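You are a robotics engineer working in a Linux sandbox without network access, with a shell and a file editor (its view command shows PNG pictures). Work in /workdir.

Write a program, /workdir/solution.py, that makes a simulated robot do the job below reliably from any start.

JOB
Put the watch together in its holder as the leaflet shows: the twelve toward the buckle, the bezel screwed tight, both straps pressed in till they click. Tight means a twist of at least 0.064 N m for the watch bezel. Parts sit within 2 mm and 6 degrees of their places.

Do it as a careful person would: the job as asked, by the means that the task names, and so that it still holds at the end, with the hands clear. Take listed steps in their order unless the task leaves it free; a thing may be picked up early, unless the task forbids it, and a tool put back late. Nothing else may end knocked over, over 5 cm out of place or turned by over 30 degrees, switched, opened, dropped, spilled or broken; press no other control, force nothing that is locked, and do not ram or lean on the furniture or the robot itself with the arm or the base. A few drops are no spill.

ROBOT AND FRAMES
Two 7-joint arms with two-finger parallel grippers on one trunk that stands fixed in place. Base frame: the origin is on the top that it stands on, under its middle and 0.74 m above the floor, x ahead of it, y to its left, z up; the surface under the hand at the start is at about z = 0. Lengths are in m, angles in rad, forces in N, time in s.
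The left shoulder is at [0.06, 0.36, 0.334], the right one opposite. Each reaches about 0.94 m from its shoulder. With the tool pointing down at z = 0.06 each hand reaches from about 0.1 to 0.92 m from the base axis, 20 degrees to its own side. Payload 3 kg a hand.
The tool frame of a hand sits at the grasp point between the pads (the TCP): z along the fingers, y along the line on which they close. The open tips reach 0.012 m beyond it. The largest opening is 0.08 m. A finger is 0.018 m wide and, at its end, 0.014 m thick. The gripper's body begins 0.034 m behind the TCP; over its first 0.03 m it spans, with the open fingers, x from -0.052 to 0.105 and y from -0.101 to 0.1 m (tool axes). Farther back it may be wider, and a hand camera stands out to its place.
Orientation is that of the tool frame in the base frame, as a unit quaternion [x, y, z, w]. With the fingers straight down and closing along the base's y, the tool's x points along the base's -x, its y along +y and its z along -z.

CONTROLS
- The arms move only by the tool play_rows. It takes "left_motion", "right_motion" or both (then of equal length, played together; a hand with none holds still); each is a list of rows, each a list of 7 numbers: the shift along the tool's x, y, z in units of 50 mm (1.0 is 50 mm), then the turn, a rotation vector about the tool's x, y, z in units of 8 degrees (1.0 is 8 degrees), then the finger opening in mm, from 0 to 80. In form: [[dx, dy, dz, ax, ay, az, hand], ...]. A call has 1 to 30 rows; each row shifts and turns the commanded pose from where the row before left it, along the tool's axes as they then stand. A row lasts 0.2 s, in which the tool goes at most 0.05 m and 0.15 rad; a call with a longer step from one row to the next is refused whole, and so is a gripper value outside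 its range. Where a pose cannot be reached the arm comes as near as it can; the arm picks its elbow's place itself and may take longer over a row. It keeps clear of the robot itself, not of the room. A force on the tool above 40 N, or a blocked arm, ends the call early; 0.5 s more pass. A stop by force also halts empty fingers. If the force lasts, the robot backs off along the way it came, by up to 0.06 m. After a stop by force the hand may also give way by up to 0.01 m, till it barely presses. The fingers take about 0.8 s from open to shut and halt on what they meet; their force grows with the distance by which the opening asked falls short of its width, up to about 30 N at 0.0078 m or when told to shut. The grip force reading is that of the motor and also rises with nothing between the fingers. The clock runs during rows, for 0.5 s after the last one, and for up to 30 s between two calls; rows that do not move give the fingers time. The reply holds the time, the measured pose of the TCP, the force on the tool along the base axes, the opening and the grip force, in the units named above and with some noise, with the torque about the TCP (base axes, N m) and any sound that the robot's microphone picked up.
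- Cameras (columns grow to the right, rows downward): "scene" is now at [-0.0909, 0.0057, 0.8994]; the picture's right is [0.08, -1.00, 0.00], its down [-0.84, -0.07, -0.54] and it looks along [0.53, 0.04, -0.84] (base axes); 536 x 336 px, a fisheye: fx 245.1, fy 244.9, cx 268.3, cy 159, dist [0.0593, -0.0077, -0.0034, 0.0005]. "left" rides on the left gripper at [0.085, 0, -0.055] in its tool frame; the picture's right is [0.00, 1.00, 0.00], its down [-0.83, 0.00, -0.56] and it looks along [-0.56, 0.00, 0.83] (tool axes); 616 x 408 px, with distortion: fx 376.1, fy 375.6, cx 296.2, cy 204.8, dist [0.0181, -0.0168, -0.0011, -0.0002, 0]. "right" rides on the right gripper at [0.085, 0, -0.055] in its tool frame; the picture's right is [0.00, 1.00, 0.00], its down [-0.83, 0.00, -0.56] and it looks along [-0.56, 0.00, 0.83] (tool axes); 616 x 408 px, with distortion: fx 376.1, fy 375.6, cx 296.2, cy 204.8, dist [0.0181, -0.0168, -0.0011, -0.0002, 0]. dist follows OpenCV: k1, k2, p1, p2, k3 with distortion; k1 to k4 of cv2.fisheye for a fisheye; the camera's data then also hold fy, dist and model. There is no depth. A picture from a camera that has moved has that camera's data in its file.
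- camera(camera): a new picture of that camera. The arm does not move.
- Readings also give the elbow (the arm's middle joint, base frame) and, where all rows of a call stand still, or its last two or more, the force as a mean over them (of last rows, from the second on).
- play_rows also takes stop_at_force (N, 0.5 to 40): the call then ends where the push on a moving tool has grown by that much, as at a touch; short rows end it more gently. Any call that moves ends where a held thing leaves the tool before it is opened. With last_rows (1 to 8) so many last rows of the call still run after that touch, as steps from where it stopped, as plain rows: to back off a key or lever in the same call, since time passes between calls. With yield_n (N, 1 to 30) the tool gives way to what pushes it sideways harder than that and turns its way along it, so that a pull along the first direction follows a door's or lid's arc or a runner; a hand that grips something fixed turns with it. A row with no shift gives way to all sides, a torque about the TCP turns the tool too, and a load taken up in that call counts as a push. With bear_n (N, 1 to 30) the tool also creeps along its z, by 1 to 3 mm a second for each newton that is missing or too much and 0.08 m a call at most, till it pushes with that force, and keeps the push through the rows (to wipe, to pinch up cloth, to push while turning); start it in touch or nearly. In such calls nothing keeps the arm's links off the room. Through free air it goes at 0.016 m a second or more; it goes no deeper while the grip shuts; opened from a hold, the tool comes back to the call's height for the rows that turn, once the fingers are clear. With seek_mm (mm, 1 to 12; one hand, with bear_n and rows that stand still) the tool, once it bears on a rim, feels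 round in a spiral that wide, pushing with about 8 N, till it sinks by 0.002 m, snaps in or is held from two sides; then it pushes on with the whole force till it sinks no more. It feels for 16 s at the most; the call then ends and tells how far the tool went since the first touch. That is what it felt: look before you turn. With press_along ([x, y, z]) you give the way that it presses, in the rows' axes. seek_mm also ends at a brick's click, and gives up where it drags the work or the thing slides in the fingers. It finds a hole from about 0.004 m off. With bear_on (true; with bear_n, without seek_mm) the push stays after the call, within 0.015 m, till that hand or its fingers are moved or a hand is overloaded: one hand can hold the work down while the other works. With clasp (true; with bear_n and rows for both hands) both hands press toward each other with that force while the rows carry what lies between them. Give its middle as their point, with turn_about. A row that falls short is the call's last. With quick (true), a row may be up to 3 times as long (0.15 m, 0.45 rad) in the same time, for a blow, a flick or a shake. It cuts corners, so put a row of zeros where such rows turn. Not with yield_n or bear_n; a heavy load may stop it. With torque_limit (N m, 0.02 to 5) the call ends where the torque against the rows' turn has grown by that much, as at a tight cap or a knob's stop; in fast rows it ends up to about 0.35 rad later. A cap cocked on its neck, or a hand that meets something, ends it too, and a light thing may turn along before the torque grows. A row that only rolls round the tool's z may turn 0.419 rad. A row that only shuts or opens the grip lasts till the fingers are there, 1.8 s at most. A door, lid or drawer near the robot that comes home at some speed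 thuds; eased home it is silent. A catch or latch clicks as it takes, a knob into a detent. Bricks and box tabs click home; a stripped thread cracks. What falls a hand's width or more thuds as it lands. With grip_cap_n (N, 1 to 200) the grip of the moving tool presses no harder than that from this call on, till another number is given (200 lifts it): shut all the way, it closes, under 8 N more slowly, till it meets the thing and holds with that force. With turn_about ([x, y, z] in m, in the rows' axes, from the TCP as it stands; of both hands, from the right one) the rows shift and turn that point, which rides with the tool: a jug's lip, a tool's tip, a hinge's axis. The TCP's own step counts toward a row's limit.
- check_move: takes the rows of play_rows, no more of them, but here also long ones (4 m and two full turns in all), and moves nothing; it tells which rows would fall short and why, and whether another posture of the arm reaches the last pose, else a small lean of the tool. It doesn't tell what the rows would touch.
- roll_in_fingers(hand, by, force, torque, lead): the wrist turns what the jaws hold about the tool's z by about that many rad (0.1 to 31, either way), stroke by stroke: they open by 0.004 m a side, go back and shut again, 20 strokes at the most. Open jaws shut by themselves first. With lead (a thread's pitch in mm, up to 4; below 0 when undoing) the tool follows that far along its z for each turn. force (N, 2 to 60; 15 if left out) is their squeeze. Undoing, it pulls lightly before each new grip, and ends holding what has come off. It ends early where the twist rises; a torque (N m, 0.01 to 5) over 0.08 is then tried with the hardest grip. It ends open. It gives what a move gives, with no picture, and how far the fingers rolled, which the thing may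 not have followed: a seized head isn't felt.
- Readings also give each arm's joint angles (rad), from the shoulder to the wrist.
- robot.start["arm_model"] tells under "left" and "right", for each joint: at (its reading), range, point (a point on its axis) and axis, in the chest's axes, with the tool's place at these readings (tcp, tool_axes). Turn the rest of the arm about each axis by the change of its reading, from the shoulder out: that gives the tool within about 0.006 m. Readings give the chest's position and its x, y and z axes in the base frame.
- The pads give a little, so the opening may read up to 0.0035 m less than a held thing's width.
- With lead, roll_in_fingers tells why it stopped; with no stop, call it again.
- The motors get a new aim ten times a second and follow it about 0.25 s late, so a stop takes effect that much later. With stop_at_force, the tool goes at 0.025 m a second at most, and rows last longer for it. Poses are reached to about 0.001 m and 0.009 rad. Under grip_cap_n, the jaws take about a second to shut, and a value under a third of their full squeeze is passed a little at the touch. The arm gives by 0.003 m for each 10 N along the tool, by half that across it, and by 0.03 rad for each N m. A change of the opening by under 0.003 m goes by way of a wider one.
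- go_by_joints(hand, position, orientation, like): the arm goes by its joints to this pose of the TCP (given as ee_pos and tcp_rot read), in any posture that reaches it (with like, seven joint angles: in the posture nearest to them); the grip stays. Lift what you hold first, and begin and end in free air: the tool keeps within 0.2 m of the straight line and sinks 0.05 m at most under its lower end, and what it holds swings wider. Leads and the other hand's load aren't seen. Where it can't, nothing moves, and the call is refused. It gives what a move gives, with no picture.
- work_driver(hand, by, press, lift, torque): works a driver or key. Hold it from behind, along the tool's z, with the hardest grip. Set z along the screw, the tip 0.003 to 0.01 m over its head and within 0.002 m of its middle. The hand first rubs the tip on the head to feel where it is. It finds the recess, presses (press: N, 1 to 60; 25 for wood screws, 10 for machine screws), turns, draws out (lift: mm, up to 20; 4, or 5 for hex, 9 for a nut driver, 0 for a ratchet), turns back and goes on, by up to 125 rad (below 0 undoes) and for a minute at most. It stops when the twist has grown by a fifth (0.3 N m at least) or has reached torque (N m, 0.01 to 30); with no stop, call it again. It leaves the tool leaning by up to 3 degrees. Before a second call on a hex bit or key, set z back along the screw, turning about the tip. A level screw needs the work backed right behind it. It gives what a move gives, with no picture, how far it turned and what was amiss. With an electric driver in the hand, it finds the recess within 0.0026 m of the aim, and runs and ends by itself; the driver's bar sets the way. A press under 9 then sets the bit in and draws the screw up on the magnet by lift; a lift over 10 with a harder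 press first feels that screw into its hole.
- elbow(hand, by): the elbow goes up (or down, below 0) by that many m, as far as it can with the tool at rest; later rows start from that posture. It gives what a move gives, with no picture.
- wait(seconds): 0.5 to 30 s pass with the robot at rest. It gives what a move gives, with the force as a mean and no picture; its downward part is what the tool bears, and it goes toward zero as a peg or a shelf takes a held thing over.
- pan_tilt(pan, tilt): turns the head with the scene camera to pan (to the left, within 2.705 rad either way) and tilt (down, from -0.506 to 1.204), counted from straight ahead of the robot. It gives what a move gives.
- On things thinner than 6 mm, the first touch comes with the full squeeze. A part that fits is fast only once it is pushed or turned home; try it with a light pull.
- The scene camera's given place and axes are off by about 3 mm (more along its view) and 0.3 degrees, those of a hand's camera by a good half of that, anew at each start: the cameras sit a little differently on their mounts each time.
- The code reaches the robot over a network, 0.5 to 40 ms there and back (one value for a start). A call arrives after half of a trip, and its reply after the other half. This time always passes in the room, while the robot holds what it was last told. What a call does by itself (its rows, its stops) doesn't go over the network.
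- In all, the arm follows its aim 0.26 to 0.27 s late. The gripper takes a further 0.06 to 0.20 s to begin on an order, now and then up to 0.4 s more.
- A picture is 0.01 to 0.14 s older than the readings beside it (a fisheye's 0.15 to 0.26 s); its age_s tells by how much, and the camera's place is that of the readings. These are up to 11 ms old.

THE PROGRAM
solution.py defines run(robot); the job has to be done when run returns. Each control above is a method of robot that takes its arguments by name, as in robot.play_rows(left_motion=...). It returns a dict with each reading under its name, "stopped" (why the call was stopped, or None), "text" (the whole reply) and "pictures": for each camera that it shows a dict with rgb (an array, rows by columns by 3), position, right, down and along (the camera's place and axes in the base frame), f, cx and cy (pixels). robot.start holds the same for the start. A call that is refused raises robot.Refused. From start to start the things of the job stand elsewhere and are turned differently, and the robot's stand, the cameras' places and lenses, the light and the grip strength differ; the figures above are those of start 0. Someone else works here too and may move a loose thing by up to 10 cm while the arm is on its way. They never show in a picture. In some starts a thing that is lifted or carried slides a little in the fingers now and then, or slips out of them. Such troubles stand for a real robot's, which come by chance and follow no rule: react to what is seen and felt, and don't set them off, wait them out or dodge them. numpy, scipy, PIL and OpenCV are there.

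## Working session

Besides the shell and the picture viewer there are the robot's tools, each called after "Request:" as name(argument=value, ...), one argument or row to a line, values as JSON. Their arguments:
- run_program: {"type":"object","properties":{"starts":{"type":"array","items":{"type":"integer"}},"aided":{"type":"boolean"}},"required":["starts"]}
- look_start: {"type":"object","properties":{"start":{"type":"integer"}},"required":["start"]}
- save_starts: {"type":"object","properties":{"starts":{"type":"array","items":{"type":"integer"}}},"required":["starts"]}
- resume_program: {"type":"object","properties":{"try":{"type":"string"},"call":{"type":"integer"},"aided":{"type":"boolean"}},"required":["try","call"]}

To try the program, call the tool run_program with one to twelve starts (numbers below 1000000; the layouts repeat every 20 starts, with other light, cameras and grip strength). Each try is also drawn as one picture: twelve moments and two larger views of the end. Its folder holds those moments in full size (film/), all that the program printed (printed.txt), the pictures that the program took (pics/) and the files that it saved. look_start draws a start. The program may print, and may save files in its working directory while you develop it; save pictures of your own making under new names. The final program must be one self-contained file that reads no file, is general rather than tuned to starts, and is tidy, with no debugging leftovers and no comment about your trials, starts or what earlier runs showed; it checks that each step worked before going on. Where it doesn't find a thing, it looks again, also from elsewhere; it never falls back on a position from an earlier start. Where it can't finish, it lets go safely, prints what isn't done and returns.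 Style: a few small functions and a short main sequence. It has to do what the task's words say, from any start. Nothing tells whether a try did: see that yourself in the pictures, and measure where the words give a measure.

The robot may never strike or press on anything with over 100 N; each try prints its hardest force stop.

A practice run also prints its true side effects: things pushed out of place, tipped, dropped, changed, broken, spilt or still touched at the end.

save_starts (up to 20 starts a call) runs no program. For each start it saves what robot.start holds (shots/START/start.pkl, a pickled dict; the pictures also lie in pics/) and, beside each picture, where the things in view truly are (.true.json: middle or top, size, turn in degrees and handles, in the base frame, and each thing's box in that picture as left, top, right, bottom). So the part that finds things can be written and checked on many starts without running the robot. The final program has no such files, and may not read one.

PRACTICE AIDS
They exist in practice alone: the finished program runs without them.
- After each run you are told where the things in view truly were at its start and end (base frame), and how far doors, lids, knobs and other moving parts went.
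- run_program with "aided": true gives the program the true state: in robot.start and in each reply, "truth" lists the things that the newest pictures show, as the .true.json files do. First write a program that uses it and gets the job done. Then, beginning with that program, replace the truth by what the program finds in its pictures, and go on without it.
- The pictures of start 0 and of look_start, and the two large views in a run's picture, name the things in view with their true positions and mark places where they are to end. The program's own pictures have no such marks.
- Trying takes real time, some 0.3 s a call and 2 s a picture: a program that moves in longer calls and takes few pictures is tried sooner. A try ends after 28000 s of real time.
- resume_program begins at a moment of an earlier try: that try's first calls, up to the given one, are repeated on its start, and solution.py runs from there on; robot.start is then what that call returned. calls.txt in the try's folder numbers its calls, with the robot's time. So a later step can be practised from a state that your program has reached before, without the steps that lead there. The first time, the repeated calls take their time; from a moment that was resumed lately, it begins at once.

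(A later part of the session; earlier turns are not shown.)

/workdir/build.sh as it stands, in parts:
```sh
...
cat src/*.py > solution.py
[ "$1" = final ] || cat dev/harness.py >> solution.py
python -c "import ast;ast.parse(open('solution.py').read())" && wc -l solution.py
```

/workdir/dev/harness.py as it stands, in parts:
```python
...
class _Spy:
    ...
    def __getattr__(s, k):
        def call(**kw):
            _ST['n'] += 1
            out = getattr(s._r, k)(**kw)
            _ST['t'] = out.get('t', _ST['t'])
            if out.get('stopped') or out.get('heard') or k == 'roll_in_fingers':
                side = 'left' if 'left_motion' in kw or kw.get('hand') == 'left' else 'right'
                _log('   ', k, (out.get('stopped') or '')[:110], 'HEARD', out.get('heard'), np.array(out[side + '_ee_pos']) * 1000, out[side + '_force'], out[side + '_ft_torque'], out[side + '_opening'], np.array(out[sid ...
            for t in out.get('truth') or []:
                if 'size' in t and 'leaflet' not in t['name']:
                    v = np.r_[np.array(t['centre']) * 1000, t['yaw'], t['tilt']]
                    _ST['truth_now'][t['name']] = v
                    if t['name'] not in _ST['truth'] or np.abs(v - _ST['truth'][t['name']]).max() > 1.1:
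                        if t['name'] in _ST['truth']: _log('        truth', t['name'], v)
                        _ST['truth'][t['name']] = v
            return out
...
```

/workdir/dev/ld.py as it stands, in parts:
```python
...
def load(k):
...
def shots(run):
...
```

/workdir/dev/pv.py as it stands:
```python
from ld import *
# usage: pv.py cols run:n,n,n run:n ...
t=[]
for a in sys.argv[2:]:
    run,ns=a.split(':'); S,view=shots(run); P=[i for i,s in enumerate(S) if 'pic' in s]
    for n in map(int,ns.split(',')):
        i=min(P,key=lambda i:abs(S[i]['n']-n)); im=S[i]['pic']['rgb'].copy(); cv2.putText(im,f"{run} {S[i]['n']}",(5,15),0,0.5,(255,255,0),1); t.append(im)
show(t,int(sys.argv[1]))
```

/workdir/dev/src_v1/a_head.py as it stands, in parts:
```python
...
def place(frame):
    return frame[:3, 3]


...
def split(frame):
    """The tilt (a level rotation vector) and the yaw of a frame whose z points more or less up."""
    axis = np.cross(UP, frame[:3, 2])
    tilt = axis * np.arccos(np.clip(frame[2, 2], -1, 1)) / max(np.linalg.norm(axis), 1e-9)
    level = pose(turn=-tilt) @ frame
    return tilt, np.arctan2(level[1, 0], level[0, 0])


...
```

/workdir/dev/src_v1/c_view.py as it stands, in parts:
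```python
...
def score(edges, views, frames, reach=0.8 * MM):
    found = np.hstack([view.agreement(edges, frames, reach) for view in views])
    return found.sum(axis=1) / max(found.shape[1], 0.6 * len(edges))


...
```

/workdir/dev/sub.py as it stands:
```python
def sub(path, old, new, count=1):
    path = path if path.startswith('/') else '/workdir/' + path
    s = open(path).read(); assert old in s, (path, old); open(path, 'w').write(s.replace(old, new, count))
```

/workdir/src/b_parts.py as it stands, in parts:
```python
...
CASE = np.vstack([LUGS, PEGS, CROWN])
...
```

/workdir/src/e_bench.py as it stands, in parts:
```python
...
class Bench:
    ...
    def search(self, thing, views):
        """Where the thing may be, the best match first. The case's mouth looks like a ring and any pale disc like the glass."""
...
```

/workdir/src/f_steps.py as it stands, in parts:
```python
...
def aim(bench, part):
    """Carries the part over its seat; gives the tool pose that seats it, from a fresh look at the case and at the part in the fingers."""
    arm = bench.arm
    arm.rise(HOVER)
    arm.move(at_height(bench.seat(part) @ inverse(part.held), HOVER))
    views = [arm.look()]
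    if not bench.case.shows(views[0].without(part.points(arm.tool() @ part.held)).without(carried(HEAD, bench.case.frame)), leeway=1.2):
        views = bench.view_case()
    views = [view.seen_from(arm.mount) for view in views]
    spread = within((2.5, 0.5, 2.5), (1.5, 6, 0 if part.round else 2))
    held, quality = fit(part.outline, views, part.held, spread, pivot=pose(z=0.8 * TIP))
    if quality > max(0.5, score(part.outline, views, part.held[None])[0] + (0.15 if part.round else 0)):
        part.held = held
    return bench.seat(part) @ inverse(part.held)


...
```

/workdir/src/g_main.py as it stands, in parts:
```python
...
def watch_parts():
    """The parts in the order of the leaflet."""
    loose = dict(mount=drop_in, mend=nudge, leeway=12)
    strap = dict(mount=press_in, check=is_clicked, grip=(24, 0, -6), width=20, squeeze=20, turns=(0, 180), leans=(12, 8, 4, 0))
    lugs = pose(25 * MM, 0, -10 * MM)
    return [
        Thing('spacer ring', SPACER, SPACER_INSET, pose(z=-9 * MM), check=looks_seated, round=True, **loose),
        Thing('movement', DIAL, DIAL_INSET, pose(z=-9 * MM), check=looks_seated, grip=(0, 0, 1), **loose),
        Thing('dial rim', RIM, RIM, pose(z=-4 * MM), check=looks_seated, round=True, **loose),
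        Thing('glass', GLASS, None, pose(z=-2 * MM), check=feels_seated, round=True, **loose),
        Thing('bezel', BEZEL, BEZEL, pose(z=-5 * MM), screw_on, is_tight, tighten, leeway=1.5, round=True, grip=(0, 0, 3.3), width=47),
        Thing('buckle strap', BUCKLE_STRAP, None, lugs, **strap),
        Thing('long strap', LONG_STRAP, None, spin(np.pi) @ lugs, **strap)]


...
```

View /workdir/pics/z.png

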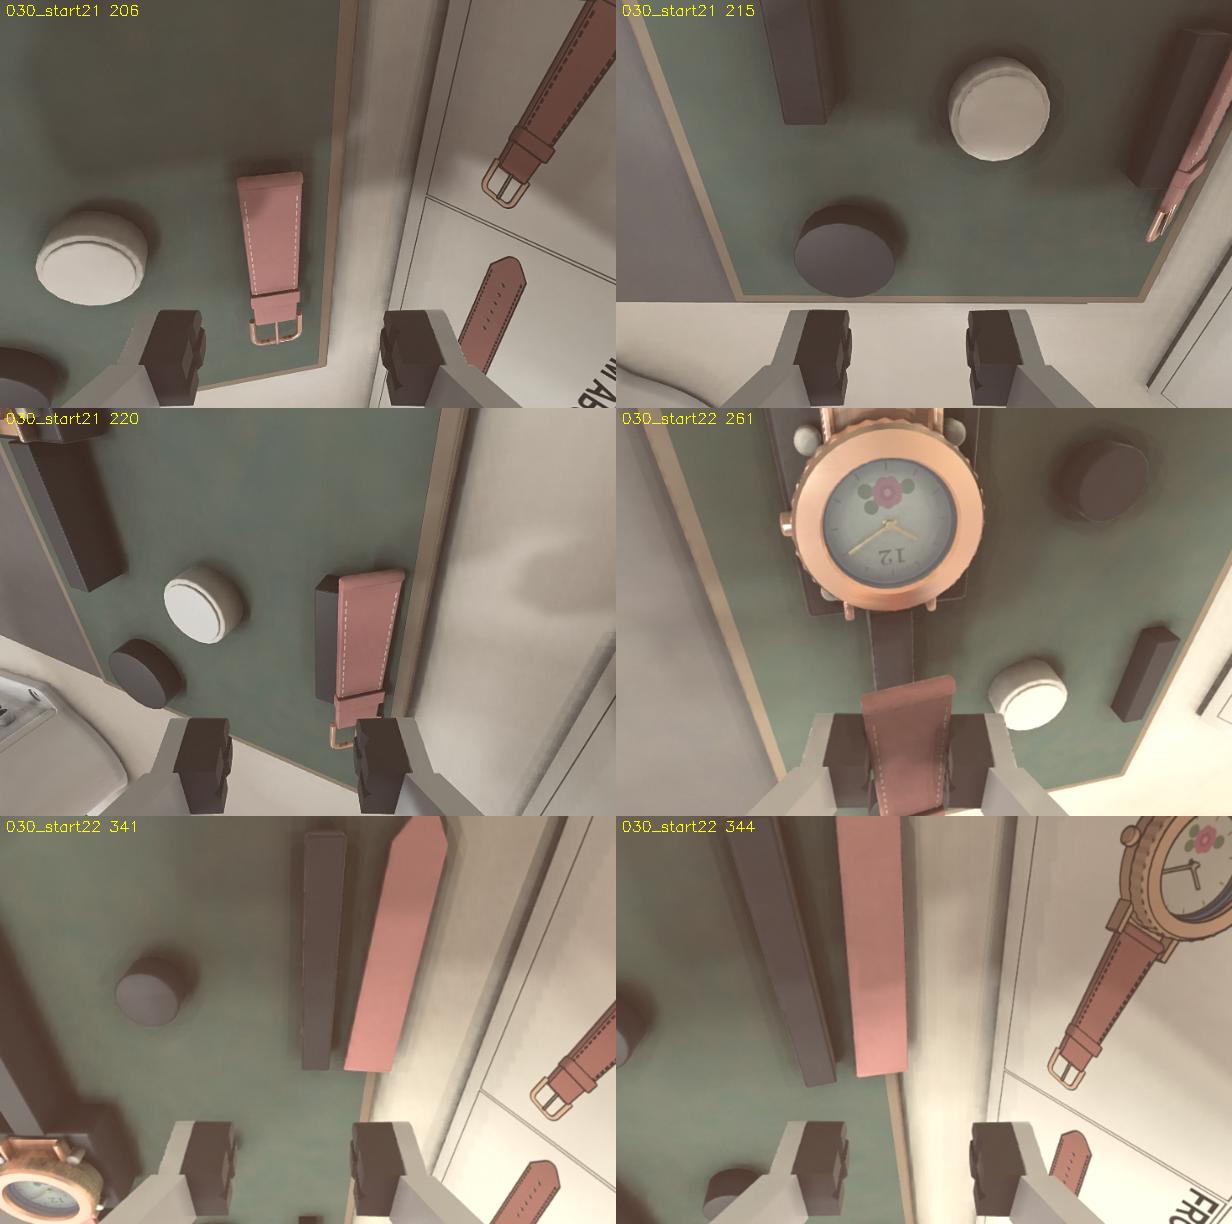

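```bash
cd /workdir/dev; cat > t30.py <<'EOF'
from ld import *
import json
sift=cv2.SIFT_create()
def ray(v,uv):
    p=v.picture; K=np.array([[p['f'],0,p['cx']],[0,p['fy'],p['cy']],[0,0,1]])
    n=cv2.undistortPoints(uv.reshape(-1,1,2).astype(np.float64),K,np.array(p['dist'])).reshape(-1,2)
    d=np.c_[n,np.ones(len(n))]@v.frame[:3,:3].T; return d/np.linalg.norm(d,axis=1,keepdims=True)
for run,lo in (('030_start21',195),('030_start22',245)):
    S,view=shots(run); P=[i for i,s in enumerate(S) if 'pic' in s and s['n']>lo]
    F={i:sift.detectAndCompute(cv2.cvtColor(S[i]['pic']['rgb'],cv2.COLOR_RGB2GRAY),None) for i in P}
    pts=[]
    for a in P:
        for b in P:
            if b<=a or F[a][1] is None or F[b][1] is None or len(F[b][0])<3: continue
            va,vb=view(a),view(b)
            if np.linalg.norm(place(va.frame)-place(vb.frame))<0.025: continue
            m=[x for x,y in cv2.BFMatcher().knnMatch(F[a][1],F[b][1],k=2) if x.distance<0.7*y.distance]
            if not m: continue
            da=ray(va,np.array([F[a][0][x.queryIdx].pt for x in m])); db=ray(vb,np.array([F[b][0][x.trainIdx].pt for x in m]))
            for u,w in zip(da,db):
                t=np.linalg.lstsq(np.c_[u,-w],place(vb.frame)-place(va.frame),rcond=None)[0]
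                p,q=place(va.frame)+t[0]*u,place(vb.frame)+t[1]*w
                if np.linalg.norm(p-q)<0.0005 and 0.41<p[0]<0.65 and t.min()>0 and u@w<0.99: pts.append(p)
    pts=np.array(pts); print(run,len(pts)); pts=pts[pts[:,2]>0.01]
    A=np.c_[np.ones(len(pts)),pts[:,1],pts[:,2]]; ok=np.ones(len(pts),bool)
    for th in (0.02,0.008,0.003,0.002):
        c=np.linalg.lstsq(A[ok],pts[ok,0],rcond=None)[0]; ok=np.abs(A@c-pts[:,0])<th
    print(c*1000, np.degrees(np.arctan(c[2])), ok.sum(), pts[ok].min(0)*1000, pts[ok].max(0)*1000)
for k in range(20):
    T={t['name']:t for f in glob.glob(f'/workdir/shots/{k}/pics/*.true.json') for t in json.load(open(f))['things']}
    L=T.get('watch leaflet'); m=T.get('watch movement')
    print(k, L and (L['centre'],L['yaw'],L['size']), m and m['centre'])
EOF
python t30.py
```

```text
030_start21 20
[438.14 166.03 639.29] 32.590236274927754 16 [ 419.02 -241.05   29.63] [450.87 -67.53  38.87]
030_start22 278
[442.72  15.62 539.04] 28.326275814373563 267 [ 458.67 -147.34   28.09] [470.91 147.34  49.6 ]
0 ([0.549, -0.047, 0.133], -81.0, [0.42, 0.193, 0.265]) [0.303, 0.1, 0.026]
1 ([0.527, -0.091, 0.133], -89.0, [0.42, 0.193, 0.265]) [0.303, 0.1, 0.026]
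2 ([0.539, 0.043, 0.133], -91.0, [0.42, 0.193, 0.265]) [0.303, 0.1, 0.026]
3 ([0.473, 0.01, 0.133], -87.0, [0.42, 0.193, 0.265]) [0.253, 0.2, 0.026]
4 ([0.436, 0.111, 0.133], -83.0, [0.42, 0.193, 0.265]) [0.203, 0.15, 0.026]
5 ([0.451, 0.04, 0.133], -99.0, [0.42, 0.193, 0.265]) [0.203, 0.15, 0.026]
6 ([0.524, 0.062, 0.133], -89.0, [0.42, 0.193, 0.265]) [0.253, 0.15, 0.026]
7 ([0.553, 0.072, 0.133], -87.0, [0.42, 0.193, 0.265]) [0.303, 0.1, 0.026]
8 ([0.552, 0.184, 0.133], -89.0, [0.42, 0.193, 0.265]) [0.303, 0.2, 0.026]
9 ([0.583, 0.055, 0.133], -90.0, [0.42, 0.193, 0.265]) [0.303, 0.15, 0.026]
10 ([0.558, 0.08, 0.133], -83.0, [0.42, 0.193, 0.265]) [0.303, 0.25, 0.026]
11 ([0.569, 0.206, 0.133], -94.0, [0.42, 0.193, 0.265]) [0.303, 0.2, 0.026]
12 ([0.545, -0.051, 0.133], -97.0, [0.42, 0.193, 0.265]) [0.303, 0.1, 0.026]
13 ([0.523, 0.013, 0.133], -88.0, [0.42, 0.193, 0.265]) [0.303, 0.1, 0.026]
14 ([0.53, 0.145, 0.133], -86.0, [0.42, 0.193, 0.265]) [0.303, 0.3, 0.026]
15 ([0.556, 0.201, 0.133], -84.0, [0.42, 0.193, 0.265]) [0.303, 0.25, 0.026]
16 ([0.543, -0.1, 0.133], -83.0, [0.42, 0.193, 0.265]) [0.303, 0.1, 0.026]
17 ([0.544, -0.025, 0.133], -89.0, [0.42, 0.193, 0.265]) [0.303, 0.15, 0.026]
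18 ([0.494, 0.066, 0.133], -97.0, [0.42, 0.193, 0.265]) [0.253, 0.15, 0.026]
19 ([0.501, -0.047, 0.133], -98.0, [0.42, 0.193, 0.265]) [0.253, 0.1, 0.026]
```

```bash
cd /workdir/dev; tail -12 ../runs/030_start22/log.txt; grep -n "truth" ../runs/030_start22/log.txt | sed -n '/^.*\[20[0-9]/,/\[24[0-9]/p' | cut -c1-120 | head; python - <<'EOF'
from sub import sub
sub('src/g_main.py', "grip=(24, 0, -6), width=20, squeeze=20,", "grip=(24, 0, -2), width=20,")
sub('src/f_steps.py', "if quality > max(0.5, score(", "if quality > max(0.35, score(")
sub('dev/harness.py', "if out.get('stopped') or out.get('heard') or k == 'roll_in_fingers':", "if out.get('stopped') or out.get('heard') or _ST.get('torque'):\n                _ST['torque'] = 'torque grew' in (out.get('stopped') or '')")
sub('dev/harness.py', "(out.get('stopped') or '')[:110]", "(out.get('stopped') or '').replace('the force on the tool changed by as much as was asked', 'TOUCH').split(';')[0][:90]")
EOF
cd ..; ./build.sh
```

```text
[390  480s] < is_clicked False
last seen
   watch movement: [239.   0.  34. -88.   0.]
   watch bezel: [238.   0.  40. -90.   0.]
   buckle strap: [238. -70.  34. -90.   0.]
   long watch strap: [395. 110.  11. -94. 179.]
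   watch board: [288.   0.  18. -90.   0.]
   open watch case: [236.   0.  35. -90.   0.]
   movement spacer ring: [238.   0.  34. -90.   0.]
   dial rim: [238.   0.  38. -90.   0.]
   watch glass: [238.   0.  40. -92.   0.]
   cloth basket: [ 423. -500.   40.  -90.    0.]
172:[200  269s]         truth watch bezel [238.  -1.  40.  70.   0.]
176:[204  282s]         truth watch movement [238.  -1.  34. -89.   0.]
177:[204  282s]         truth watch bezel [238.   0.  40. -70.   0.]
182:[209  293s]         truth watch movement [238.  -1.  34. -87.   0.]
183:[209  293s]         truth watch glass [238.  -1.  40. -88.   0.]
184:[209  293s]         truth watch bezel [238.  -1.  40. -90.   0.]
185:[210  295s]         truth watch movement [238.   0.  34. -89.   0.]
186:[210  295s]         truth watch glass [238.  -1.  40. -90.   0.]
191:[223  309s]         truth watch movement [238.   0.  35. -87.   0.]
192:[223  309s]         truth dial rim [238.  -1.  38. -88.   0.]
932 solution.py
```

Request:
run_program(
  starts=[21,22,23,25],
  aided=true,
)

```text
start 21: the program ran to its end; ended at 422 s after 316 calls; force stops 0; side effects: none; picture: runs/031_start21/film.png
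truly, at the start (base frame, m): watch movement middle [0.303, 0.1, 0.026], turned -115.0 degrees; watch bezel middle [0.243, -0.168, 0.027], turned -90.0 degrees; buckle strap middle [0.367, -0.113, 0.024], turned -90.0 degrees; long watch strap middle [0.367, 0.111, 0.023], turned -90.0 degrees; watch leaflet middle [0.527, -0.091, 0.133], turned -89.0 degrees; pink polishing cloth middle [0.341, -0.484, 0.04]; cloth basket middle [0.423, -0.5, 0.04], turned -90.0 degrees; watch board middle [0.288, 0.0, 0.018], turned -90.0 degrees; purple display cloth middle [0.487, -0.548, 0.034]; open watch case middle [0.236, 0.0, 0.035], turned -90.0 degrees
truly, at the end (base frame, m): watch movement middle [0.238, 0.0, 0.034], turned -88.0 degrees; dial rim middle [0.238, 0.0, 0.038], turned -91.0 degrees; watch glass middle [0.238, 0.0, 0.04], turned -91.0 degrees; watch bezel middle [0.238, 0.0, 0.04], turned -90.0 degrees; buckle strap middle [0.237, -0.07, 0.034], turned -91.0 degrees; long watch strap middle [0.238, 0.078, 0.033], turned -90.0 degrees
The watch is together.
calls 316 robot s 422 real s 689

start 22: the program ran to its end; ended at 430 s after 335 calls; force stops 0; side effects: none; picture: runs/031_start22/film.png
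truly, at the start (base frame, m): watch movement middle [0.303, 0.1, 0.026], turned -115.0 degrees; watch bezel middle [0.243, -0.168, 0.027], turned -90.0 degrees; buckle strap middle [0.367, -0.113, 0.024], turned -90.0 degrees; long watch strap middle [0.367, 0.111, 0.023], turned -90.0 degrees; watch leaflet middle [0.54, 0.043, 0.133], turned -91.0 degrees; watch board middle [0.288, 0.0, 0.018], turned -90.0 degrees; open watch case middle [0.236, 0.0, 0.035], turned -90.0 degrees; cloth basket middle [0.423, -0.5, 0.04], turned -90.0 degrees; pink polishing cloth middle [0.341, -0.484, 0.04]; purple display cloth middle [0.487, -0.548, 0.034]
truly, at the end (base frame, m): watch movement middle [0.238, -0.001, 0.034], turned -91.0 degrees; dial rim middle [0.238, -0.001, 0.038], turned -92.0 degrees; watch glass middle [0.238, 0.0, 0.04], turned -93.0 degrees; watch bezel middle [0.238, 0.0, 0.04], turned -91.0 degrees; buckle strap middle [0.237, -0.07, 0.034], turned -90.0 degrees; long watch strap middle [0.239, 0.078, 0.033], turned -91.0 degrees
The watch is together.
calls 335 robot s 430 real s 689

start 23: the program ran to its end; ended at 667 s after 531 calls; force stops 0; side effects: none; picture: runs/031_start23/film.png
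truly, at the start (base frame, m): watch movement middle [0.253, 0.2, 0.026], turned -115.0 degrees; watch bezel middle [0.193, -0.068, 0.027], turned -90.0 degrees; buckle strap middle [0.317, -0.013, 0.024], turned -90.0 degrees; long watch strap middle [0.317, 0.211, 0.023], turned -90.0 degrees; watch leaflet middle [0.473, 0.01, 0.133], turned -87.0 degrees
truly, at the end (base frame, m): watch bezel middle [0.188, 0.099, 0.04], turned -89.0 degrees; buckle strap middle [0.187, 0.029, 0.034], turned -91.0 degrees; long watch strap middle [0.316, 0.21, 0.023], turned -90.0 degrees
long strap: it does not click in
long strap: it does not click in
long strap: it does not click in
long strap: it does not click in
long strap: it does not click in
long strap: it does not click in
Stopped: the long strap could not be fitted. Not done: long strap.
calls 531 robot s 667 real s 1107

start 25: the program ran to its end; ended at 611 s after 478 calls; force stops 0; side effects: none; picture: runs/031_start25/film.png
truly, at the start (base frame, m): watch movement middle [0.203, 0.15, 0.026], turned -115.0 degrees; watch bezel middle [0.143, -0.118, 0.027], turned -90.0 degrees; buckle strap middle [0.267, -0.063, 0.024], turned -90.0 degrees; long watch strap middle [0.267, 0.161, 0.023], turned -90.0 degrees; watch leaflet middle [0.451, 0.04, 0.133], turned -99.0 degrees; watch board middle [0.188, 0.05, 0.018], turned -90.0 degrees; open watch case middle [0.136, 0.05, 0.035], turned -90.0 degrees
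truly, at the end (base frame, m): watch movement middle [0.14, 0.051, 0.034], turned -91.0 degrees; dial rim middle [0.14, 0.051, 0.038], turned -93.0 degrees; watch glass middle [0.14, 0.051, 0.04], turned -92.0 degrees; watch bezel middle [0.14, 0.051, 0.04], turned -90.0 degrees; buckle strap middle [0.14, -0.019, 0.034], turned -90.0 degrees; long watch strap middle [0.144, 0.129, 0.041], turned -93.0 degrees
long strap: it does not click in
long strap: it does not click in
long strap: it does not click in
long strap: it does not click in
Stopped: it slipped out of the fingers. Not done: long strap.
calls 478 robot s 611 real s 1004
```

```bash
cd /workdir; for k in 23 25; do echo == $k; sed -n '/pick_up buckle/,$p' runs/031_start$k/log.txt | grep -v "settle\|HEARD None" | cut -c1-190 | sed 's/  */ /g' | head -62; done
```

```text
== 23
[269 350s] > pick_up buckle strap
[272 352s] fit BUCKLE_STRAP [317.3 32.6 20.2 0.2 -0.4 -89.9] q=0.94 moved [ 0.3 -0.1 0. ] [ 0. 0. -0.2] q0=0.94
[273 356s] feel right 1 calls, err [-1.7 1. -1.5] at [313.3 10.3 31.1 0.2 -12.3 90.5] 
[275 358s] grip 0 0.0205 11.2 [-0.5, -0.3, 1.0] [-0.02, 0.0, 0.03] right [ 0.9 0.4 -0. 2.5 -1. 0.2 0.3]
[276 360s] truth buckle strap [316. -14. 33. -89. 1.]
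[276 360s] feel right 1 calls, err [ 1.1 0.4 -0.1] at [313.9 8.2 39.6 0.2 -12.3 90.5] 
[276 360s] > press_in buckle strap
[277 361s] truth buckle strap [316. -14. 70. -89. 1.]
[278 364s] truth buckle strap [187. 30. 69. -89. 1.]
[279 364s] fit CASE [188.3 100.5 41. 0. 0. -90.6] q=0.00 moved [ 0. -0. 0.] [ 0. 0. 0.] q0=0.00
[280 365s] truth buckle strap [187. 30. 84. -89. 1.]
[282 367s] truth buckle strap [224. 99. 84. -89. 1.]
[284 369s] truth buckle strap [126. 97. 85. -89. 1.]
[285 369s] fit CASE [188.5 100.2 41. 0. 0. -90.6] q=0.85 moved [ 0.2 -0.3 -0. ] [ 0. 0. 0.] q0=0.86
[285 369s] fit BUCKLE_STRAP IN HAND q=0.89 moved [ 0.2 0.5 -0.4] [ 0.9 -1. -1.3] q0=0.44
[286 372s] truth buckle strap [187. 30. 48. -91. 2.]
[287 373s] truth buckle strap [187. 30. 50. -91. 2.]
[288 375s] truth buckle strap [188. 30. 45. -91. 3.]
[291 378s] truth buckle strap [186. 31. 39. -91. 3.]
[292 379s] truth buckle strap [188. 30. 40. -91. 3.]
[293 381s] play_rows stopped in row 7 (right hand): TOUCH HEARD snap [ 186.8 51.9 40.1] [0.2, 1.7, 1.3] [0.05, -0.02, 0.02] 0.0203 [ 1.1 0.3 0.2 2.5 -0.9 0.3 0.5]
[293 381s] truth dial rim [189. 99. 39. -90. 1.]
[293 381s] truth watch glass [189. 99. 41. -89. 1.]
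[293 381s] truth buckle strap [188. 29. 34. -91. 1.]
[293 381s] feel right 1 calls, err [ 0.4 -0.9 -2.3] at [186.8 51.9 40.1 -1. -11.2 88.3] True
[294 382s] grip 32 0.032 0.0 [-0.1, -0.6, -0.2] [0.0, 0.02, -0.01] right [ 1.1 0.4 0.2 2.5 -0.9 0.3 0.5]
[295 384s] > is_clicked buckle strap
[301 388s] fit CASE [188. 99.7 40.6 0. 0. -89.3] q=0.73 moved [-0.5 -0.5 -0.3] [ 0. 0. 1.3] q0=0.54
[301 388s] fit BUCKLE_STRAP [188.2 73.7 30.7 0.5 0.1 -90.4] q=0.86 moved [-0.1 -1. 0. ] [ 0.5 0.1 -1.2] q0=0.56
[301 388s] < is_clicked True
[306 391s] fit LONG_STRAP [317.3 158.3 20.6 -0. -0.7 90.1] q=0.96 moved [ 0.9 1. 1.7] [-2.6 -1.4 0.8] q0=0.64
[306 391s] > pick_up long strap
[309 393s] fit LONG_STRAP [317.4 157.9 20.6 -0. -0.7 90.1] q=0.97 moved [ 0.1 -0.3 0. ] [ 0. -0. -0.] q0=0.96
[310 397s] feel right 1 calls, err [ 1.9 1.6 -1.9] at [312.7 180.3 31.8 0.1 -12.9 90. ] 
[314 401s] truth long watch strap [317. 211. 24. -91. 4.]
[314 401s] grip 0 0.0203 11.0 [0.8, 0.5, -0.7] [-0.01, -0.01, 0.01] right [ 1. 0.6 0.1 2. -0.7 0.5 0.1]
[315 403s] truth long watch strap [317. 212. 33. -91. 4.]
[315 403s] feel right 1 calls, err [-1.2 0.1 1.1] at [314.8 182.7 38.9 0.1 -12.9 90. ] 
[315 403s] > press_in long strap
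[316 404s] truth long watch strap [316. 211. 72. -91. 4.]
[317 407s] truth long watch strap [187. 179. 71. -90. 5.]
[318 407s] fit CASE [188.4 99.9 40.6 0. 0. -89.4] q=0.80 moved [ 0.4 0.2 0. ] [ 0. 0. -0.1] q0=0.74
[318 407s] fit LONG_STRAP IN HAND q=0.49 moved [-1.6 -0.1 1.5] [-0.7 -3.4 0.1] q0=0.46
[319 408s] truth long watch strap [187. 175. 49. -90. 6.]
[320 410s] truth long watch strap [188. 176. 41. -91. 5.]
[321 411s] truth long watch strap [187. 176. 38. -91. 6.]
[322 413s] truth long watch strap [187. 177. 35. -90. 6.]
[322 413s] feel right 1 calls, err [-0.2 -0.6 -3.6] at [185.1 147.4 40.9 -3.2 -13. 90.4] True
[323 414s] truth long watch strap [186. 176. 41. -90. 6.]
[324 416s] truth long watch strap [186. 177. 35. -90. 7.]
[324 416s] feel right 1 calls, err [-0.6 -0.4 -3.7] at [184.1 147.7 41. -3.6 -13.1 90.5] True
[325 417s] truth watch movement [189. 99. 35. -89. 2.]
[325 417s] truth watch bezel [189. 99. 41. -90. 2.]
[325 417s] truth long watch strap [188. 176. 40. -90. 6.]
[325 417s] truth open watch case [186. 99. 36. -90. 2.]
[326 418s] truth dial rim [189. 99. 39. -90. 3.]
[326 418s] truth watch glass [189. 99. 41. -90. 3.]
[326 418s] truth buckle strap [187. 29. 34. -92. 3.]
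[327 419s] truth dial rim [189. 99. 39. -90. 1.]
[327 419s] truth watch glass [189. 99. 41. -90. 1.]
[327 419s] truth buckle strap [187. 29. 34. -92. 1.]
[328 420s] truth watch movement [188. 99. 34. -88. 0.]
== 25
[278 384s] > pick_up buckle strap
[289 387s] fit BUCKLE_STRAP [267.1 -17.8 20.9 0.2 -0.5 -89.9] q=0.93 moved [-0.1 -0.1 -0. ] [-0. -0. 0.] q0=0.93
[290 391s] feel right 1 calls, err [-0.1 -0.7 0.7] at [267.8 -41.5 30.1 0.4 -0.4 89.8] 
[293 394s] grip 0 0.0204 10.4 [0.8, -0.6, 0.3] [0.02, -0.03, 0.04] right [ 0.6 0.3 0.2 2.7 -0.6 0.1 -0.1]
[294 396s] truth buckle strap [267. -63. 33. -90. 1.]
[294 396s] feel right 1 calls, err [ 0.1 0.2 0.2] at [266.6 -41.9 40.4 0.4 -0.4 89.8] 
[294 396s] > press_in buckle strap
[295 397s] truth buckle strap [267. -62. 69. -90. 1.]
[296 400s] truth buckle strap [137. -22. 69. -91. 1.]
[297 400s] fit CASE [137.9 49.4 41. 0. 0. -90.9] q=0.00 moved [-0. -0. 0.] [ 0. 0. 0.] q0=0.00
[298 401s] truth buckle strap [137. -22. 83. -91. 1.]
[300 403s] truth buckle strap [184. 47. 82. -91. 1.]
[302 405s] truth buckle strap [ 85. 50. 84. -91. 1.]
[303 405s] fit CASE [137.9 49.5 40.7 0. 0. -90.9] q=0.87 moved [-0. 0.1 -0.3] [ 0. 0. 0.] q0=0.86
[303 405s] fit BUCKLE_STRAP IN HAND q=0.80 moved [ 0.2 -0.1 -0. ] [-0.6 -1.4 -0.1] q0=0.73
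[304 408s] truth buckle strap [137. -20. 52. -91. 1.]
[305 409s] truth buckle strap [137. -20. 50. -91. 1.]
[306 410s] truth buckle strap [136. -22. 42. -91. 2.]
[308 412s] truth buckle strap [137. -20. 43. -91. 2.]
[309 413s] truth buckle strap [136. -20. 41. -91. 1.]
[316 421s] truth buckle strap [136. -21. 36. -91. 3.]
[316 421s] feel right 1 calls, err [ 0.2 1. -6.2] at [135.9 0.8 44.3 -1.2 -0.6 89. ] True
[317 422s] truth buckle strap [138. -20. 38. -91. 3.]
[331 435s] truth buckle strap [139. -21. 36. -91. 4.]
[331 435s] feel right 1 calls, err [ 0.5 -1.1 -6.3] at [138.7 0.5 44.4 -1.1 -0.5 88.5] True
[332 437s] truth buckle strap [136. -20. 37. -91. 4.]
[333 438s] feel right 1 calls, err [-0.7 -0.2 -5.5] at [136.4 1.7 43.6 -1.1 -0.5 89. ] True
[336 441s] truth buckle strap [138. -21. 38. -91. 3.]
[337 442s] truth buckle strap [137. -19. 38. -91. 3.]
[338 444s] play_rows stopped in row 7 (right hand): TOUCH HEARD snap [ 137. 1.9 40.9] [-0.1, -1.1, -0.7] [0.0, 0.0, -0.01] 0.0204 [ 0.8 0.3 0.4 2.7 -0.6 0.2 0.3]
[338 444s] truth watch movement [138. 50. 35. -91. 2.]
[338 444s] truth dial rim [138. 51. 39. -93. 2.]
[338 444s] truth watch glass [138. 50. 41. -92. 2.]
[338 444s] truth watch bezel [138. 50. 41. -91. 2.]
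[338 444s] truth buckle strap [137. -19. 34. -91. 2.]
[338 444s] truth open watch case [136. 50. 36. -91. 2.]
[338 444s] feel right 1 calls, err [ 0. -0.1 -2.8] at [137. 1.9 40.9 -1.2 -0.6 88.5] True
[339 445s] truth watch movement [138. 50. 34. -91. 0.]
[339 445s] truth dial rim [138. 51. 38. -92. 0.]
[339 445s] truth watch glass [138. 50. 40. -92. 0.]
[339 445s] truth watch bezel [138. 50. 40. -90. 0.]
[339 445s] truth buckle strap [138. -20. 34. -90. 0.]
[339 445s] truth open watch case [136. 50. 35. -90. 0.]
[339 445s] grip 32 0.0325 0.2 [-0.6, -0.4, -0.5] [-0.02, 0.01, 0.02] right [ 0.8 0.3 0.4 2.7 -0.6 0.2 0.3]
[340 446s] > is_clicked buckle strap
[346 450s] fit CASE [138. 50.3 41. 0. 0. -90.2] q=0.73 moved [ 0.2 0.8 0.3] [ 0. 0. 0.7] q0=0.66
[346 450s] fit BUCKLE_STRAP [137.9 24.5 30.8 0.3 -0.2 -90.4] q=0.82 moved [-0. -0.9 -0.2] [ 0.3 -0.2 -0.2] q0=0.67
[346 450s] < is_clicked True
[351 454s] fit LONG_STRAP [ 267. 108. 19.9 0.6 0.3 90. ] q=0.93 moved [ 0.3 0.7 -0.2] [-1.9 -1. 0.6] q0=0.61
[351 454s] > pick_up long strap
[354 456s] fit LONG_STRAP [ 267.4 107.9 19.8 0.6 0.3 90.1] q=0.92 moved [ 0.4 -0.2 -0. ] [ 0. -0. 0.1] q0=0.90
[355 460s] feel right 1 calls, err [-1.2 0.5 1.7] at [264.4 133.2 28.1 0.1 -11.8 89.8] 
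[357 463s] truth long watch strap [267. 161. 24. -91. 3.]
[357 463s] grip 0 0.0203 9.2 [-0.6, -0.3, 0.3] [0.01, 0.02, -0.01] right [ 0.9 0.5 0.2 2.2 -0.8 0.4 0.3]
[358 464s] truth long watch strap [266. 161. 34. -91. 3.]
[358 464s] feel right 1 calls, err [ 0.5 0.3 -0.2] at [264.4 131.5 39.7 0.1 -11.8 89.8] 
[358 464s] > press_in long strap
[359 466s] truth long watch strap [266. 160. 70. -91. 3.]
[360 468s] truth long watch strap [138. 129. 69. -91. 3.]
[361 468s] fit CASE [138.3 50.3 41. 0. 0. -90. ] q=0.85 moved [ 0.3 -0. 0. ] [ 0. 0. 0.1] q0=0.88
[361 468s] fit LONG_STRAP IN HAND q=0.44 moved [-0.4 0.3 0.2] [-1.1 -2.6 0.4] q0=0.42
[362 470s] truth long watch strap [139. 128. 47. -91. 4.]
```

```bash
cd /workdir; for k in 21 22 23 25; do echo == $k; grep -A3 "torque grew" runs/031_start$k/log.txt | grep "play_rows" | sed 's/  */ /g' | cut -c1-170; grep "IN HAND" runs/031_start$k/log.txt | sed 's/  */ /g' | head -8; grep -c settle runs/031_start$k/log.txt; done
```

```text
== 21
[211 302s] play_rows stopped in row 4 (left hand): the torque grew by the amount asked HEARD None [237.9 -0.3 52.5] [-0.1, 0.1, 0.1] [-0.06, 0.03, -0.01] 0.0471 [ 0.9 0.3
[212 304s] play_rows HEARD None [238. -0.3 52.5] [0.0, 0.6, 0.7] [-0.01, -0.01, 0.09] 0.0471 [ 0.8 0.3 0.2 2.7 -0.2 0.2 0.5]
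[217 310s] play_rows stopped in row 2 (left hand): the torque grew by the amount asked HEARD None [ 238. 0.2 52.3] [-0.9, 0.3, -0.2] [0.01, 0.01, -0.04] 0.0464 [ 0.9 0.3 
[223 318s] play_rows stopped in row 2 (left hand): the torque grew by the amount asked HEARD None [238.1 -0.3 51.4] [0.2, -0.1, 1.0] [0.02, -0.04, -0.07] 0.0468 [ 0.9 0.3
[233 330s] play_rows stopped in row 3 (left hand): the torque grew by the amount asked HEARD None [ 238. 0. 52.] [-0.9, -0.5, 0.3] [-0.02, 0.04, 0.03] 0.0463 [ 0.9 0.3 0.
[ 33 62s] fit SPACER IN HAND q=0.92 moved [-0.6 -0.1 0.5] [ 0.1 -0.4 -0. ] q0=0.92
[ 62 92s] fit DIAL IN HAND q=0.84 moved [ 0.4 0.1 -0.5] [ 1.6 0.7 2.6] q0=0.82
[ 90 121s] fit RIM IN HAND q=0.95 moved [-0.2 -0.1 0.1] [ 1.2 0.2 -0. ] q0=0.95
[120 152s] fit GLASS IN HAND q=0.74 moved [-0.4 -0.2 0.5] [-0.9 -1.4 -0. ] q0=0.70
[155 196s] fit BEZEL IN HAND q=0.88 moved [ 1. -0.1 -0.6] [ 0.2 0.4 0. ] q0=0.85
[257 357s] fit BUCKLE_STRAP IN HAND q=0.46 moved [-1. -0.6 1.4] [ 0.6 -1.6 -1.8] q0=0.46
[294 396s] fit LONG_STRAP IN HAND q=0.91 moved [ 0.3 -0.4 -1.5] [ 3. -1.3 0.9] q0=0.47
40
== 22
[219 303s] play_rows stopped in row 4 (left hand): the torque grew by the amount asked HEARD None [ 237.4 0.1 52. ] [0.4, 0.7, -0.1] [-0.04, 0.0, 0.01] 0.0467 [ 0.9 0.3 0
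[220 304s] play_rows HEARD None [237.6 -0.3 52.4] [-1.0, 1.9, -2.2] [0.04, 0.03, 0.12] 0.0467 [ 0.8 0.3 0.2 2.7 -0.2 0.2 0.6]
[225 311s] play_rows stopped in row 2 (left hand): the torque grew by the amount asked HEARD None [ 237.9 0.1 51.6] [-0.8, -0.6, 0.6] [-0.02, 0.03, -0.08] 0.047 [ 0.9 0.3
[226 312s] play_rows HEARD None [ 237.9 0.1 51.7] [1.3, -0.1, 0.3] [0.0, -0.01, 0.05] 0.0469 [ 0.9 0.3 0.2 2.7 -0.2 0.2 0.8]
[231 318s] play_rows stopped in row 3 (left hand): the torque grew by the amount asked HEARD None [238.2 -0.7 52.2] [1.2, -0.3, 0.0] [0.03, -0.01, -0.06] 0.0471 [ 0.9 0.3
[241 330s] play_rows stopped in row 3 (left hand): the torque grew by the amount asked HEARD None [237.5 -0.3 50.9] [-1.0, 0.8, -0.5] [0.0, 0.03, 0.0] 0.0468 [ 0.9 0.3 0.
[242 332s] play_rows HEARD None [238.5 -0.1 51.4] [0.0, -0.4, 0.2] [-0.01, 0.0, 0.14] 0.0468 [ 0.9 0.3 0.2 2.7 -0.2 0.2 0.6]
[ 31 57s] fit SPACER IN HAND q=0.96 moved [-0.2 -0.1 0.3] [ 0.6 -0.6 0. ] q0=0.96
[ 63 90s] fit DIAL IN HAND q=0.87 moved [-0.7 0.1 0.9] [ 1.4 0.9 -1. ] q0=0.77
[ 91 119s] fit RIM IN HAND q=0.95 moved [-0.5 0.1 -0.2] [-3.4 -0.3 0. ] q0=0.88
[118 147s] fit GLASS IN HAND q=0.83 moved [ 0.6 -0. 0.2] [ 0.4 -1.5 -0. ] q0=0.79
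[160 195s] fit BEZEL IN HAND q=0.94 moved [ 1.1 -0.1 -0.6] [ 0.7 1.1 -0. ] q0=0.91
[266 357s] fit BUCKLE_STRAP IN HAND q=0.44 moved [ 0.4 0.3 -0.9] [ 0.6 1. 0.3] q0=0.44
[304 396s] fit LONG_STRAP IN HAND q=0.94 moved [ 0.1 -0.3 -0.6] [ 2.9 -0.7 0.6] q0=0.85
40
== 23
[255 338s] play_rows stopped in row 4 (right hand): the torque grew by the amount asked HEARD None [ 188.3 100.1 51.8] [0.2, -1.1, -0.2] [0.01, -0.02, 0.01] 0.047 [ 0.8 0
[256 340s] play_rows HEARD None [ 189. 99.9 51.6] [-1.4, -1.5, -0.5] [0.0, 0.03, 0.18] 0.0471 [ 0.8 0.4 0.4 2.4 -0.5 0.4 -0.7]
[ 40 60s] fit SPACER IN HAND q=0.82 moved [-1.9 -0.3 1.5] [ 1.6 -1. 0. ] q0=0.80
[ 66 87s] fit DIAL IN HAND q=0.90 moved [-0.4 -0. 0.1] [ 0.9 1.2 1.2] q0=0.88
[ 98 120s] fit RIM IN HAND q=0.96 moved [-0.3 0. -0.6] [-2.3 -0.1 -0. ] q0=0.84
[129 152s] fit GLASS IN HAND q=0.80 moved [-1.2 -0.4 1.9] [ 0.1 -3.1 0. ] q0=0.77
[172 209s] fit BEZEL IN HAND q=0.94 moved [ 0.7 0.1 -0.6] [-0.6 0.4 0. ] q0=0.94
[285 369s] fit BUCKLE_STRAP IN HAND q=0.89 moved [ 0.2 0.5 -0.4] [ 0.9 -1. -1.3] q0=0.44
[318 407s] fit LONG_STRAP IN HAND q=0.49 moved [-1.6 -0.1 1.5] [-0.7 -3.4 0.1] q0=0.46
[341 436s] fit LONG_STRAP IN HAND q=0.44 moved [ 1.2 0.4 -0.8] [-0.7 -0.5 0.2] q0=0.45
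75
== 25
[264 371s] play_rows stopped in row 7 (right hand): the torque grew by the amount asked HEARD None [ 138.1 49.2 50.3] [0.4, -1.1, 0.4] [0.0, -0.01, 0.0] 0.0465 [ 1. 0.3 0
[265 372s] play_rows HEARD None [ 138.1 49.1 50.2] [-0.2, -0.4, 0.5] [0.02, 0.0, 0.24] 0.0465 [ 1. 0.3 0.3 2.6 -0.4 0.2 -0.4]
[ 37 64s] fit SPACER IN HAND q=0.93 moved [-1.4 -0.1 1.4] [ 0.5 -0.7 0. ] q0=0.90
[ 73 102s] fit DIAL IN HAND q=0.85 moved [-0.2 0. 0.2] [ 0.3 1.2 0.2] q0=0.83
[102 132s] fit RIM IN HAND q=0.93 moved [-0.6 -0. 0.8] [ 0.3 -0.1 0. ] q0=0.90
[134 166s] fit GLASS IN HAND q=0.78 moved [-0.5 -0.3 0.9] [-0.6 -1.6 -0. ] q0=0.69
[205 257s] fit BEZEL IN HAND q=0.95 moved [ 0.4 -0. 0.3] [-0.5 0.4 0. ] q0=0.85
[303 405s] fit BUCKLE_STRAP IN HAND q=0.80 moved [ 0.2 -0.1 -0. ] [-0.6 -1.4 -0.1] q0=0.73
[361 468s] fit LONG_STRAP IN HAND q=0.44 moved [-0.4 0.3 0.2] [-1.1 -2.6 0.4] q0=0.42
[382 497s] fit LONG_STRAP IN HAND q=0.36 moved [-0.3 0.7 -0.2] [-2.5 0.6 0.5] q0=0.37
73
```

```bash
cd /workdir/dev; cat > presses.py <<'EOF'
import re,sys,glob,numpy as np
np.set_printoptions(suppress=True,precision=1,linewidth=200)
for f in sorted(x for a in sys.argv[1:] for x in glob.glob(f'/workdir/runs/{a}*/log.txt')):
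    cur=None; T={}; prev={}; case=None; snap=False
    for l in open(f):
        num=lambda s: np.array([float(x) for x in re.findall(r'-?\d+\.?\d*',s)])
        if '> press_in' in l: cur='buckle strap' if 'buckle' in l else 'long watch strap'
        if '> pick_up' in l or '> is_' in l or '> looks' in l: cur=None
        if 'fit CASE' in l and 'q=0.00' not in l: case=num(l.split('fit CASE')[1].split(']')[0])
        m=re.search(r'truth (.*?) \[(.*)\]',l)
        if m: prev[m[1]]=T.get(m[1]); T[m[1]]=num(m[2])
        if 'snap' in l: snap=True
        if cur and ' feel ' in l:
            v=prev[cur] if snap else T[cur]; s=1 if 'long' in cur else -1
            print(f.split('/')[3],cur[:4],l[1:4],'SNAP' if snap else '    ','across %.1f outward %.1f z %.0f yaw %.0f tilt %.0f'%(v[0]-case[0],s*(v[1]-case[1])-(78 if s>0 else 70),v[2],v[3]-case[5],v[4]),'tool',num(l.split(' at ')[1])[[2,3,4]])
            snap=False
EOF
python presses.py 023 025 027 030 031 | head -90
```

```text
025_start120 buck 206 SNAP across -0.5 outward 0.3 z 37 yaw 0 tilt 3 tool [ 40.5   2.8 -15. ]
025_start120 long 247 SNAP across -1.6 outward 1.5 z 39 yaw 0 tilt 1 tool [ 40.5   1.7 -13.7]
027_start33 buck 241 SNAP across 0.7 outward -0.3 z 38 yaw 0 tilt 3 tool [ 41.3   2.7 -11.9]
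027_start33 long 277 SNAP across -1.4 outward 0.4 z 41 yaw -0 tilt 2 tool [ 41.1   1.3 -15.7]
030_start22 buck 274      across -1.3 outward 0.1 z 36 yaw 1 tilt 6 tool [ 41.4   0.3 -11.8]
030_start22 buck 279      across -1.3 outward 1.1 z 36 yaw 1 tilt 6 tool [ 41.    0.4 -11.7]
030_start22 buck 304      across -2.3 outward 1.1 z 36 yaw 1 tilt 7 tool [ 41.   -0.2 -11.9]
030_start22 buck 307 SNAP across -3.3 outward -0.9 z 40 yaw 1 tilt 7 tool [ 39.3   0.1 -11.8]
031_start21 buck 262 SNAP across -2.1 outward -0.2 z 38 yaw -0 tilt 4 tool [ 40.5   2.  -12.6]
031_start21 long 306 SNAP across -0.1 outward 0.0 z 39 yaw 1 tilt 1 tool [ 39.8   1.3 -15.2]
031_start22 buck 275 SNAP across -1.3 outward 0.0 z 40 yaw 0 tilt 1 tool [ 39.3  -0.7 -12.6]
031_start22 long 325 SNAP across 1.9 outward 0.1 z 39 yaw -0 tilt 1 tool [ 39.9   0.5 -14.9]
031_start23 buck 293 SNAP across -0.5 outward 0.2 z 40 yaw -0 tilt 3 tool [ 40.1  -1.  -11.2]
031_start23 long 322      across -1.4 outward -0.9 z 35 yaw -1 tilt 6 tool [ 40.9  -3.2 -13. ]
031_start23 long 324      across -2.4 outward -0.9 z 35 yaw -1 tilt 7 tool [ 41.   -3.6 -13.1]
031_start23 long 331      across -0.4 outward -1.9 z 34 yaw -1 tilt 7 tool [ 39.   -2.9 -13. ]
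031_start23 long 335      across -1.4 outward -2.9 z 34 yaw -1 tilt 7 tool [ 38.8  -3.2 -13.2]
031_start23 long 338      across -2.4 outward 0.1 z 36 yaw -1 tilt 8 tool [ 40.7  -3.5 -12.7]
031_start23 long 345      across -2.5 outward -0.1 z 35 yaw -1 tilt 8 tool [ 40.6  -3.  -13.2]
031_start23 long 348      across -2.5 outward -0.1 z 35 yaw -1 tilt 11 tool [ 39.6  -3.2 -12.9]
031_start23 long 353      across -1.5 outward -1.1 z 35 yaw -1 tilt 11 tool [ 39.2  -3.3 -12.9]
031_start23 long 356      across -1.5 outward -1.1 z 35 yaw -1 tilt 11 tool [ 39.3  -3.3 -13.1]
031_start23 long 383      across -2.5 outward -0.1 z 35 yaw 0 tilt 12 tool [ 39.3  -3.2 -13.2]
031_start23 long 392      across -1.0 outward -1.2 z 35 yaw 0 tilt 12 tool [ 39.2  -3.3 -12.9]
031_start23 long 401      across -3.0 outward -0.2 z 35 yaw 0 tilt 12 tool [ 39.2  -3.3 -12.9]
031_start23 long 405      across -2.0 outward -1.2 z 36 yaw -1 tilt 13 tool [ 39.4  -3.2 -12.8]
031_start23 long 409      across -1.0 outward -1.2 z 35 yaw -1 tilt 13 tool [ 39.2  -3.3 -12.9]
031_start23 long 411      across -2.0 outward -1.2 z 35 yaw -1 tilt 13 tool [ 39.3  -3.3 -12.9]
031_start23 long 424      across -2.0 outward 0.0 z 35 yaw -1 tilt 13 tool [ 39.3  -3.4 -12.8]
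031_start23 long 440      across -3.0 outward 0.0 z 35 yaw -0 tilt 13 tool [ 39.4  -3.3 -13.1]
031_start23 long 445      across -1.0 outward 0.0 z 35 yaw -0 tilt 13 tool [ 39.5  -3.2 -13.2]
031_start23 long 448      across -2.0 outward -2.0 z 36 yaw -1 tilt 14 tool [ 39.6  -3.4 -12.8]
031_start23 long 452      across -1.0 outward 1.0 z 36 yaw -0 tilt 14 tool [ 39.3  -3.3 -12.9]
031_start23 long 462      across -2.2 outward -0.7 z 35 yaw 1 tilt 14 tool [ 39.5  -3.3 -13. ]
031_start23 long 478      across -3.2 outward -0.7 z 36 yaw 0 tilt 14 tool [ 39.3  -3.4 -12.8]
031_start23 long 481      across -1.2 outward -0.7 z 36 yaw 0 tilt 14 tool [ 39.7  -3.5 -12.9]
031_start23 long 483      across -3.2 outward -1.7 z 36 yaw 0 tilt 14 tool [ 39.5  -3.3 -12.9]
031_start23 long 485      across -1.2 outward 1.3 z 35 yaw 1 tilt 14 tool [ 39.1  -3.3 -13. ]
031_start23 long 506      across -2.1 outward 0.0 z 36 yaw 1 tilt 14 tool [ 39.4  -3.3 -13.4]
031_start23 long 515      across -2.1 outward 0.0 z 36 yaw 1 tilt 15 tool [ 39.6  -3.4 -13.2]
031_start23 long 519      across -2.1 outward -2.0 z 36 yaw 1 tilt 15 tool [ 39.4  -3.4 -13.2]
031_start23 long 522      across -1.1 outward -1.0 z 36 yaw 1 tilt 15 tool [ 39.3  -3.3 -12.9]
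031_start23 long 525      across -2.1 outward 0.0 z 36 yaw -0 tilt 15 tool [ 39.8  -3.3 -12.9]
031_start23 long 528      across 127.9 outward 33.0 z 29 yaw -0 tilt 14 tool [ 32.7  -3.5 -13.7]
031_start25 buck 316      across -1.9 outward 0.5 z 36 yaw -0 tilt 3 tool [44.3 -1.2 -0.6]
031_start25 buck 331      across 1.1 outward 0.5 z 36 yaw -0 tilt 4 tool [44.4 -1.1 -0.5]
031_start25 buck 333      across -1.9 outward -0.5 z 37 yaw -0 tilt 4 tool [43.6 -1.1 -0.5]
031_start25 buck 338 SNAP across -0.9 outward -1.5 z 38 yaw -0 tilt 3 tool [40.9 -1.2 -0.6]
031_start25 long 369      across -0.3 outward 0.7 z 35 yaw -1 tilt 13 tool [ 39.2  -2.8 -13.6]
031_start25 long 372      across -2.3 outward 0.7 z 36 yaw 0 tilt 14 tool [ 39.6  -3.4 -13.2]
031_start25 long 374      across -0.3 outward 0.7 z 36 yaw 0 tilt 15 tool [ 39.5  -3.2 -13.6]
031_start25 long 376      across -0.3 outward -0.3 z 35 yaw 0 tilt 15 tool [ 39.   -2.9 -13.6]
031_start25 long 379      across -1.3 outward 0.7 z 36 yaw 0 tilt 15 tool [ 39.5  -3.2 -13.1]
031_start25 long 386      across -0.3 outward -0.4 z 36 yaw -1 tilt 15 tool [ 39.5  -3.3 -13.2]
031_start25 long 388      across -1.3 outward 0.6 z 36 yaw -1 tilt 16 tool [ 39.5  -3.2 -13.4]
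031_start25 long 392      across -0.3 outward 0.6 z 36 yaw -1 tilt 16 tool [ 39.6  -3.2 -13.4]
031_start25 long 394      across -0.3 outward -0.4 z 36 yaw -1 tilt 16 tool [ 39.5  -3.2 -13.4]
031_start25 long 396      across -0.3 outward 0.6 z 36 yaw -1 tilt 16 tool [ 39.5  -3.2 -13.4]
031_start25 long 403      across -1.3 outward 0.6 z 36 yaw 1 tilt 14 tool [ 39.3  -0.2 -15.9]
031_start25 long 421      across -2.3 outward -0.4 z 36 yaw 1 tilt 15 tool [ 39.6  -0.7 -15.9]
031_start25 long 426      across 0.7 outward -1.4 z 42 yaw 1 tilt 16 tool [ 45.4  -0.6 -15.9]
031_start25 long 428      across -1.3 outward -1.4 z 36 yaw 1 tilt 16 tool [ 39.4  -0.6 -15.9]
031_start25 long 432      across -1.3 outward 0.6 z 36 yaw 1 tilt 16 tool [ 39.6  -0.6 -15.9]
031_start25 long 439      across -1.5 outward 1.3 z 43 yaw 2 tilt 14 tool [ 45.4   2.3 -18.1]
031_start25 long 441      across -1.5 outward 1.3 z 37 yaw 2 tilt 14 tool [ 39.9   1.5 -17.8]
031_start25 long 447      across -1.5 outward 1.3 z 41 yaw 2 tilt 14 tool [ 44.    2.2 -18.1]
031_start25 long 462      across -1.5 outward 0.3 z 37 yaw 2 tilt 14 tool [ 40.    2.  -18.3]
031_start25 long 474      across -1.5 outward 2.3 z 38 yaw 0 tilt 33 tool [ 39.6   2.  -17.9]
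```

```bash
cd /workdir/dev; python pv.py 2 031_start23:318,341 031_start25:297,361 031_start21:257,294; ls /workdir/runs/031_start23/film
```

```text
00_0s.png
01_21s.png
02_69s.png
03_91s.png
04_129s.png
05_160s.png
06_225s.png
07_285s.png
08_393s.png
09_484s.png
10_629s.png
11_667s.png
```

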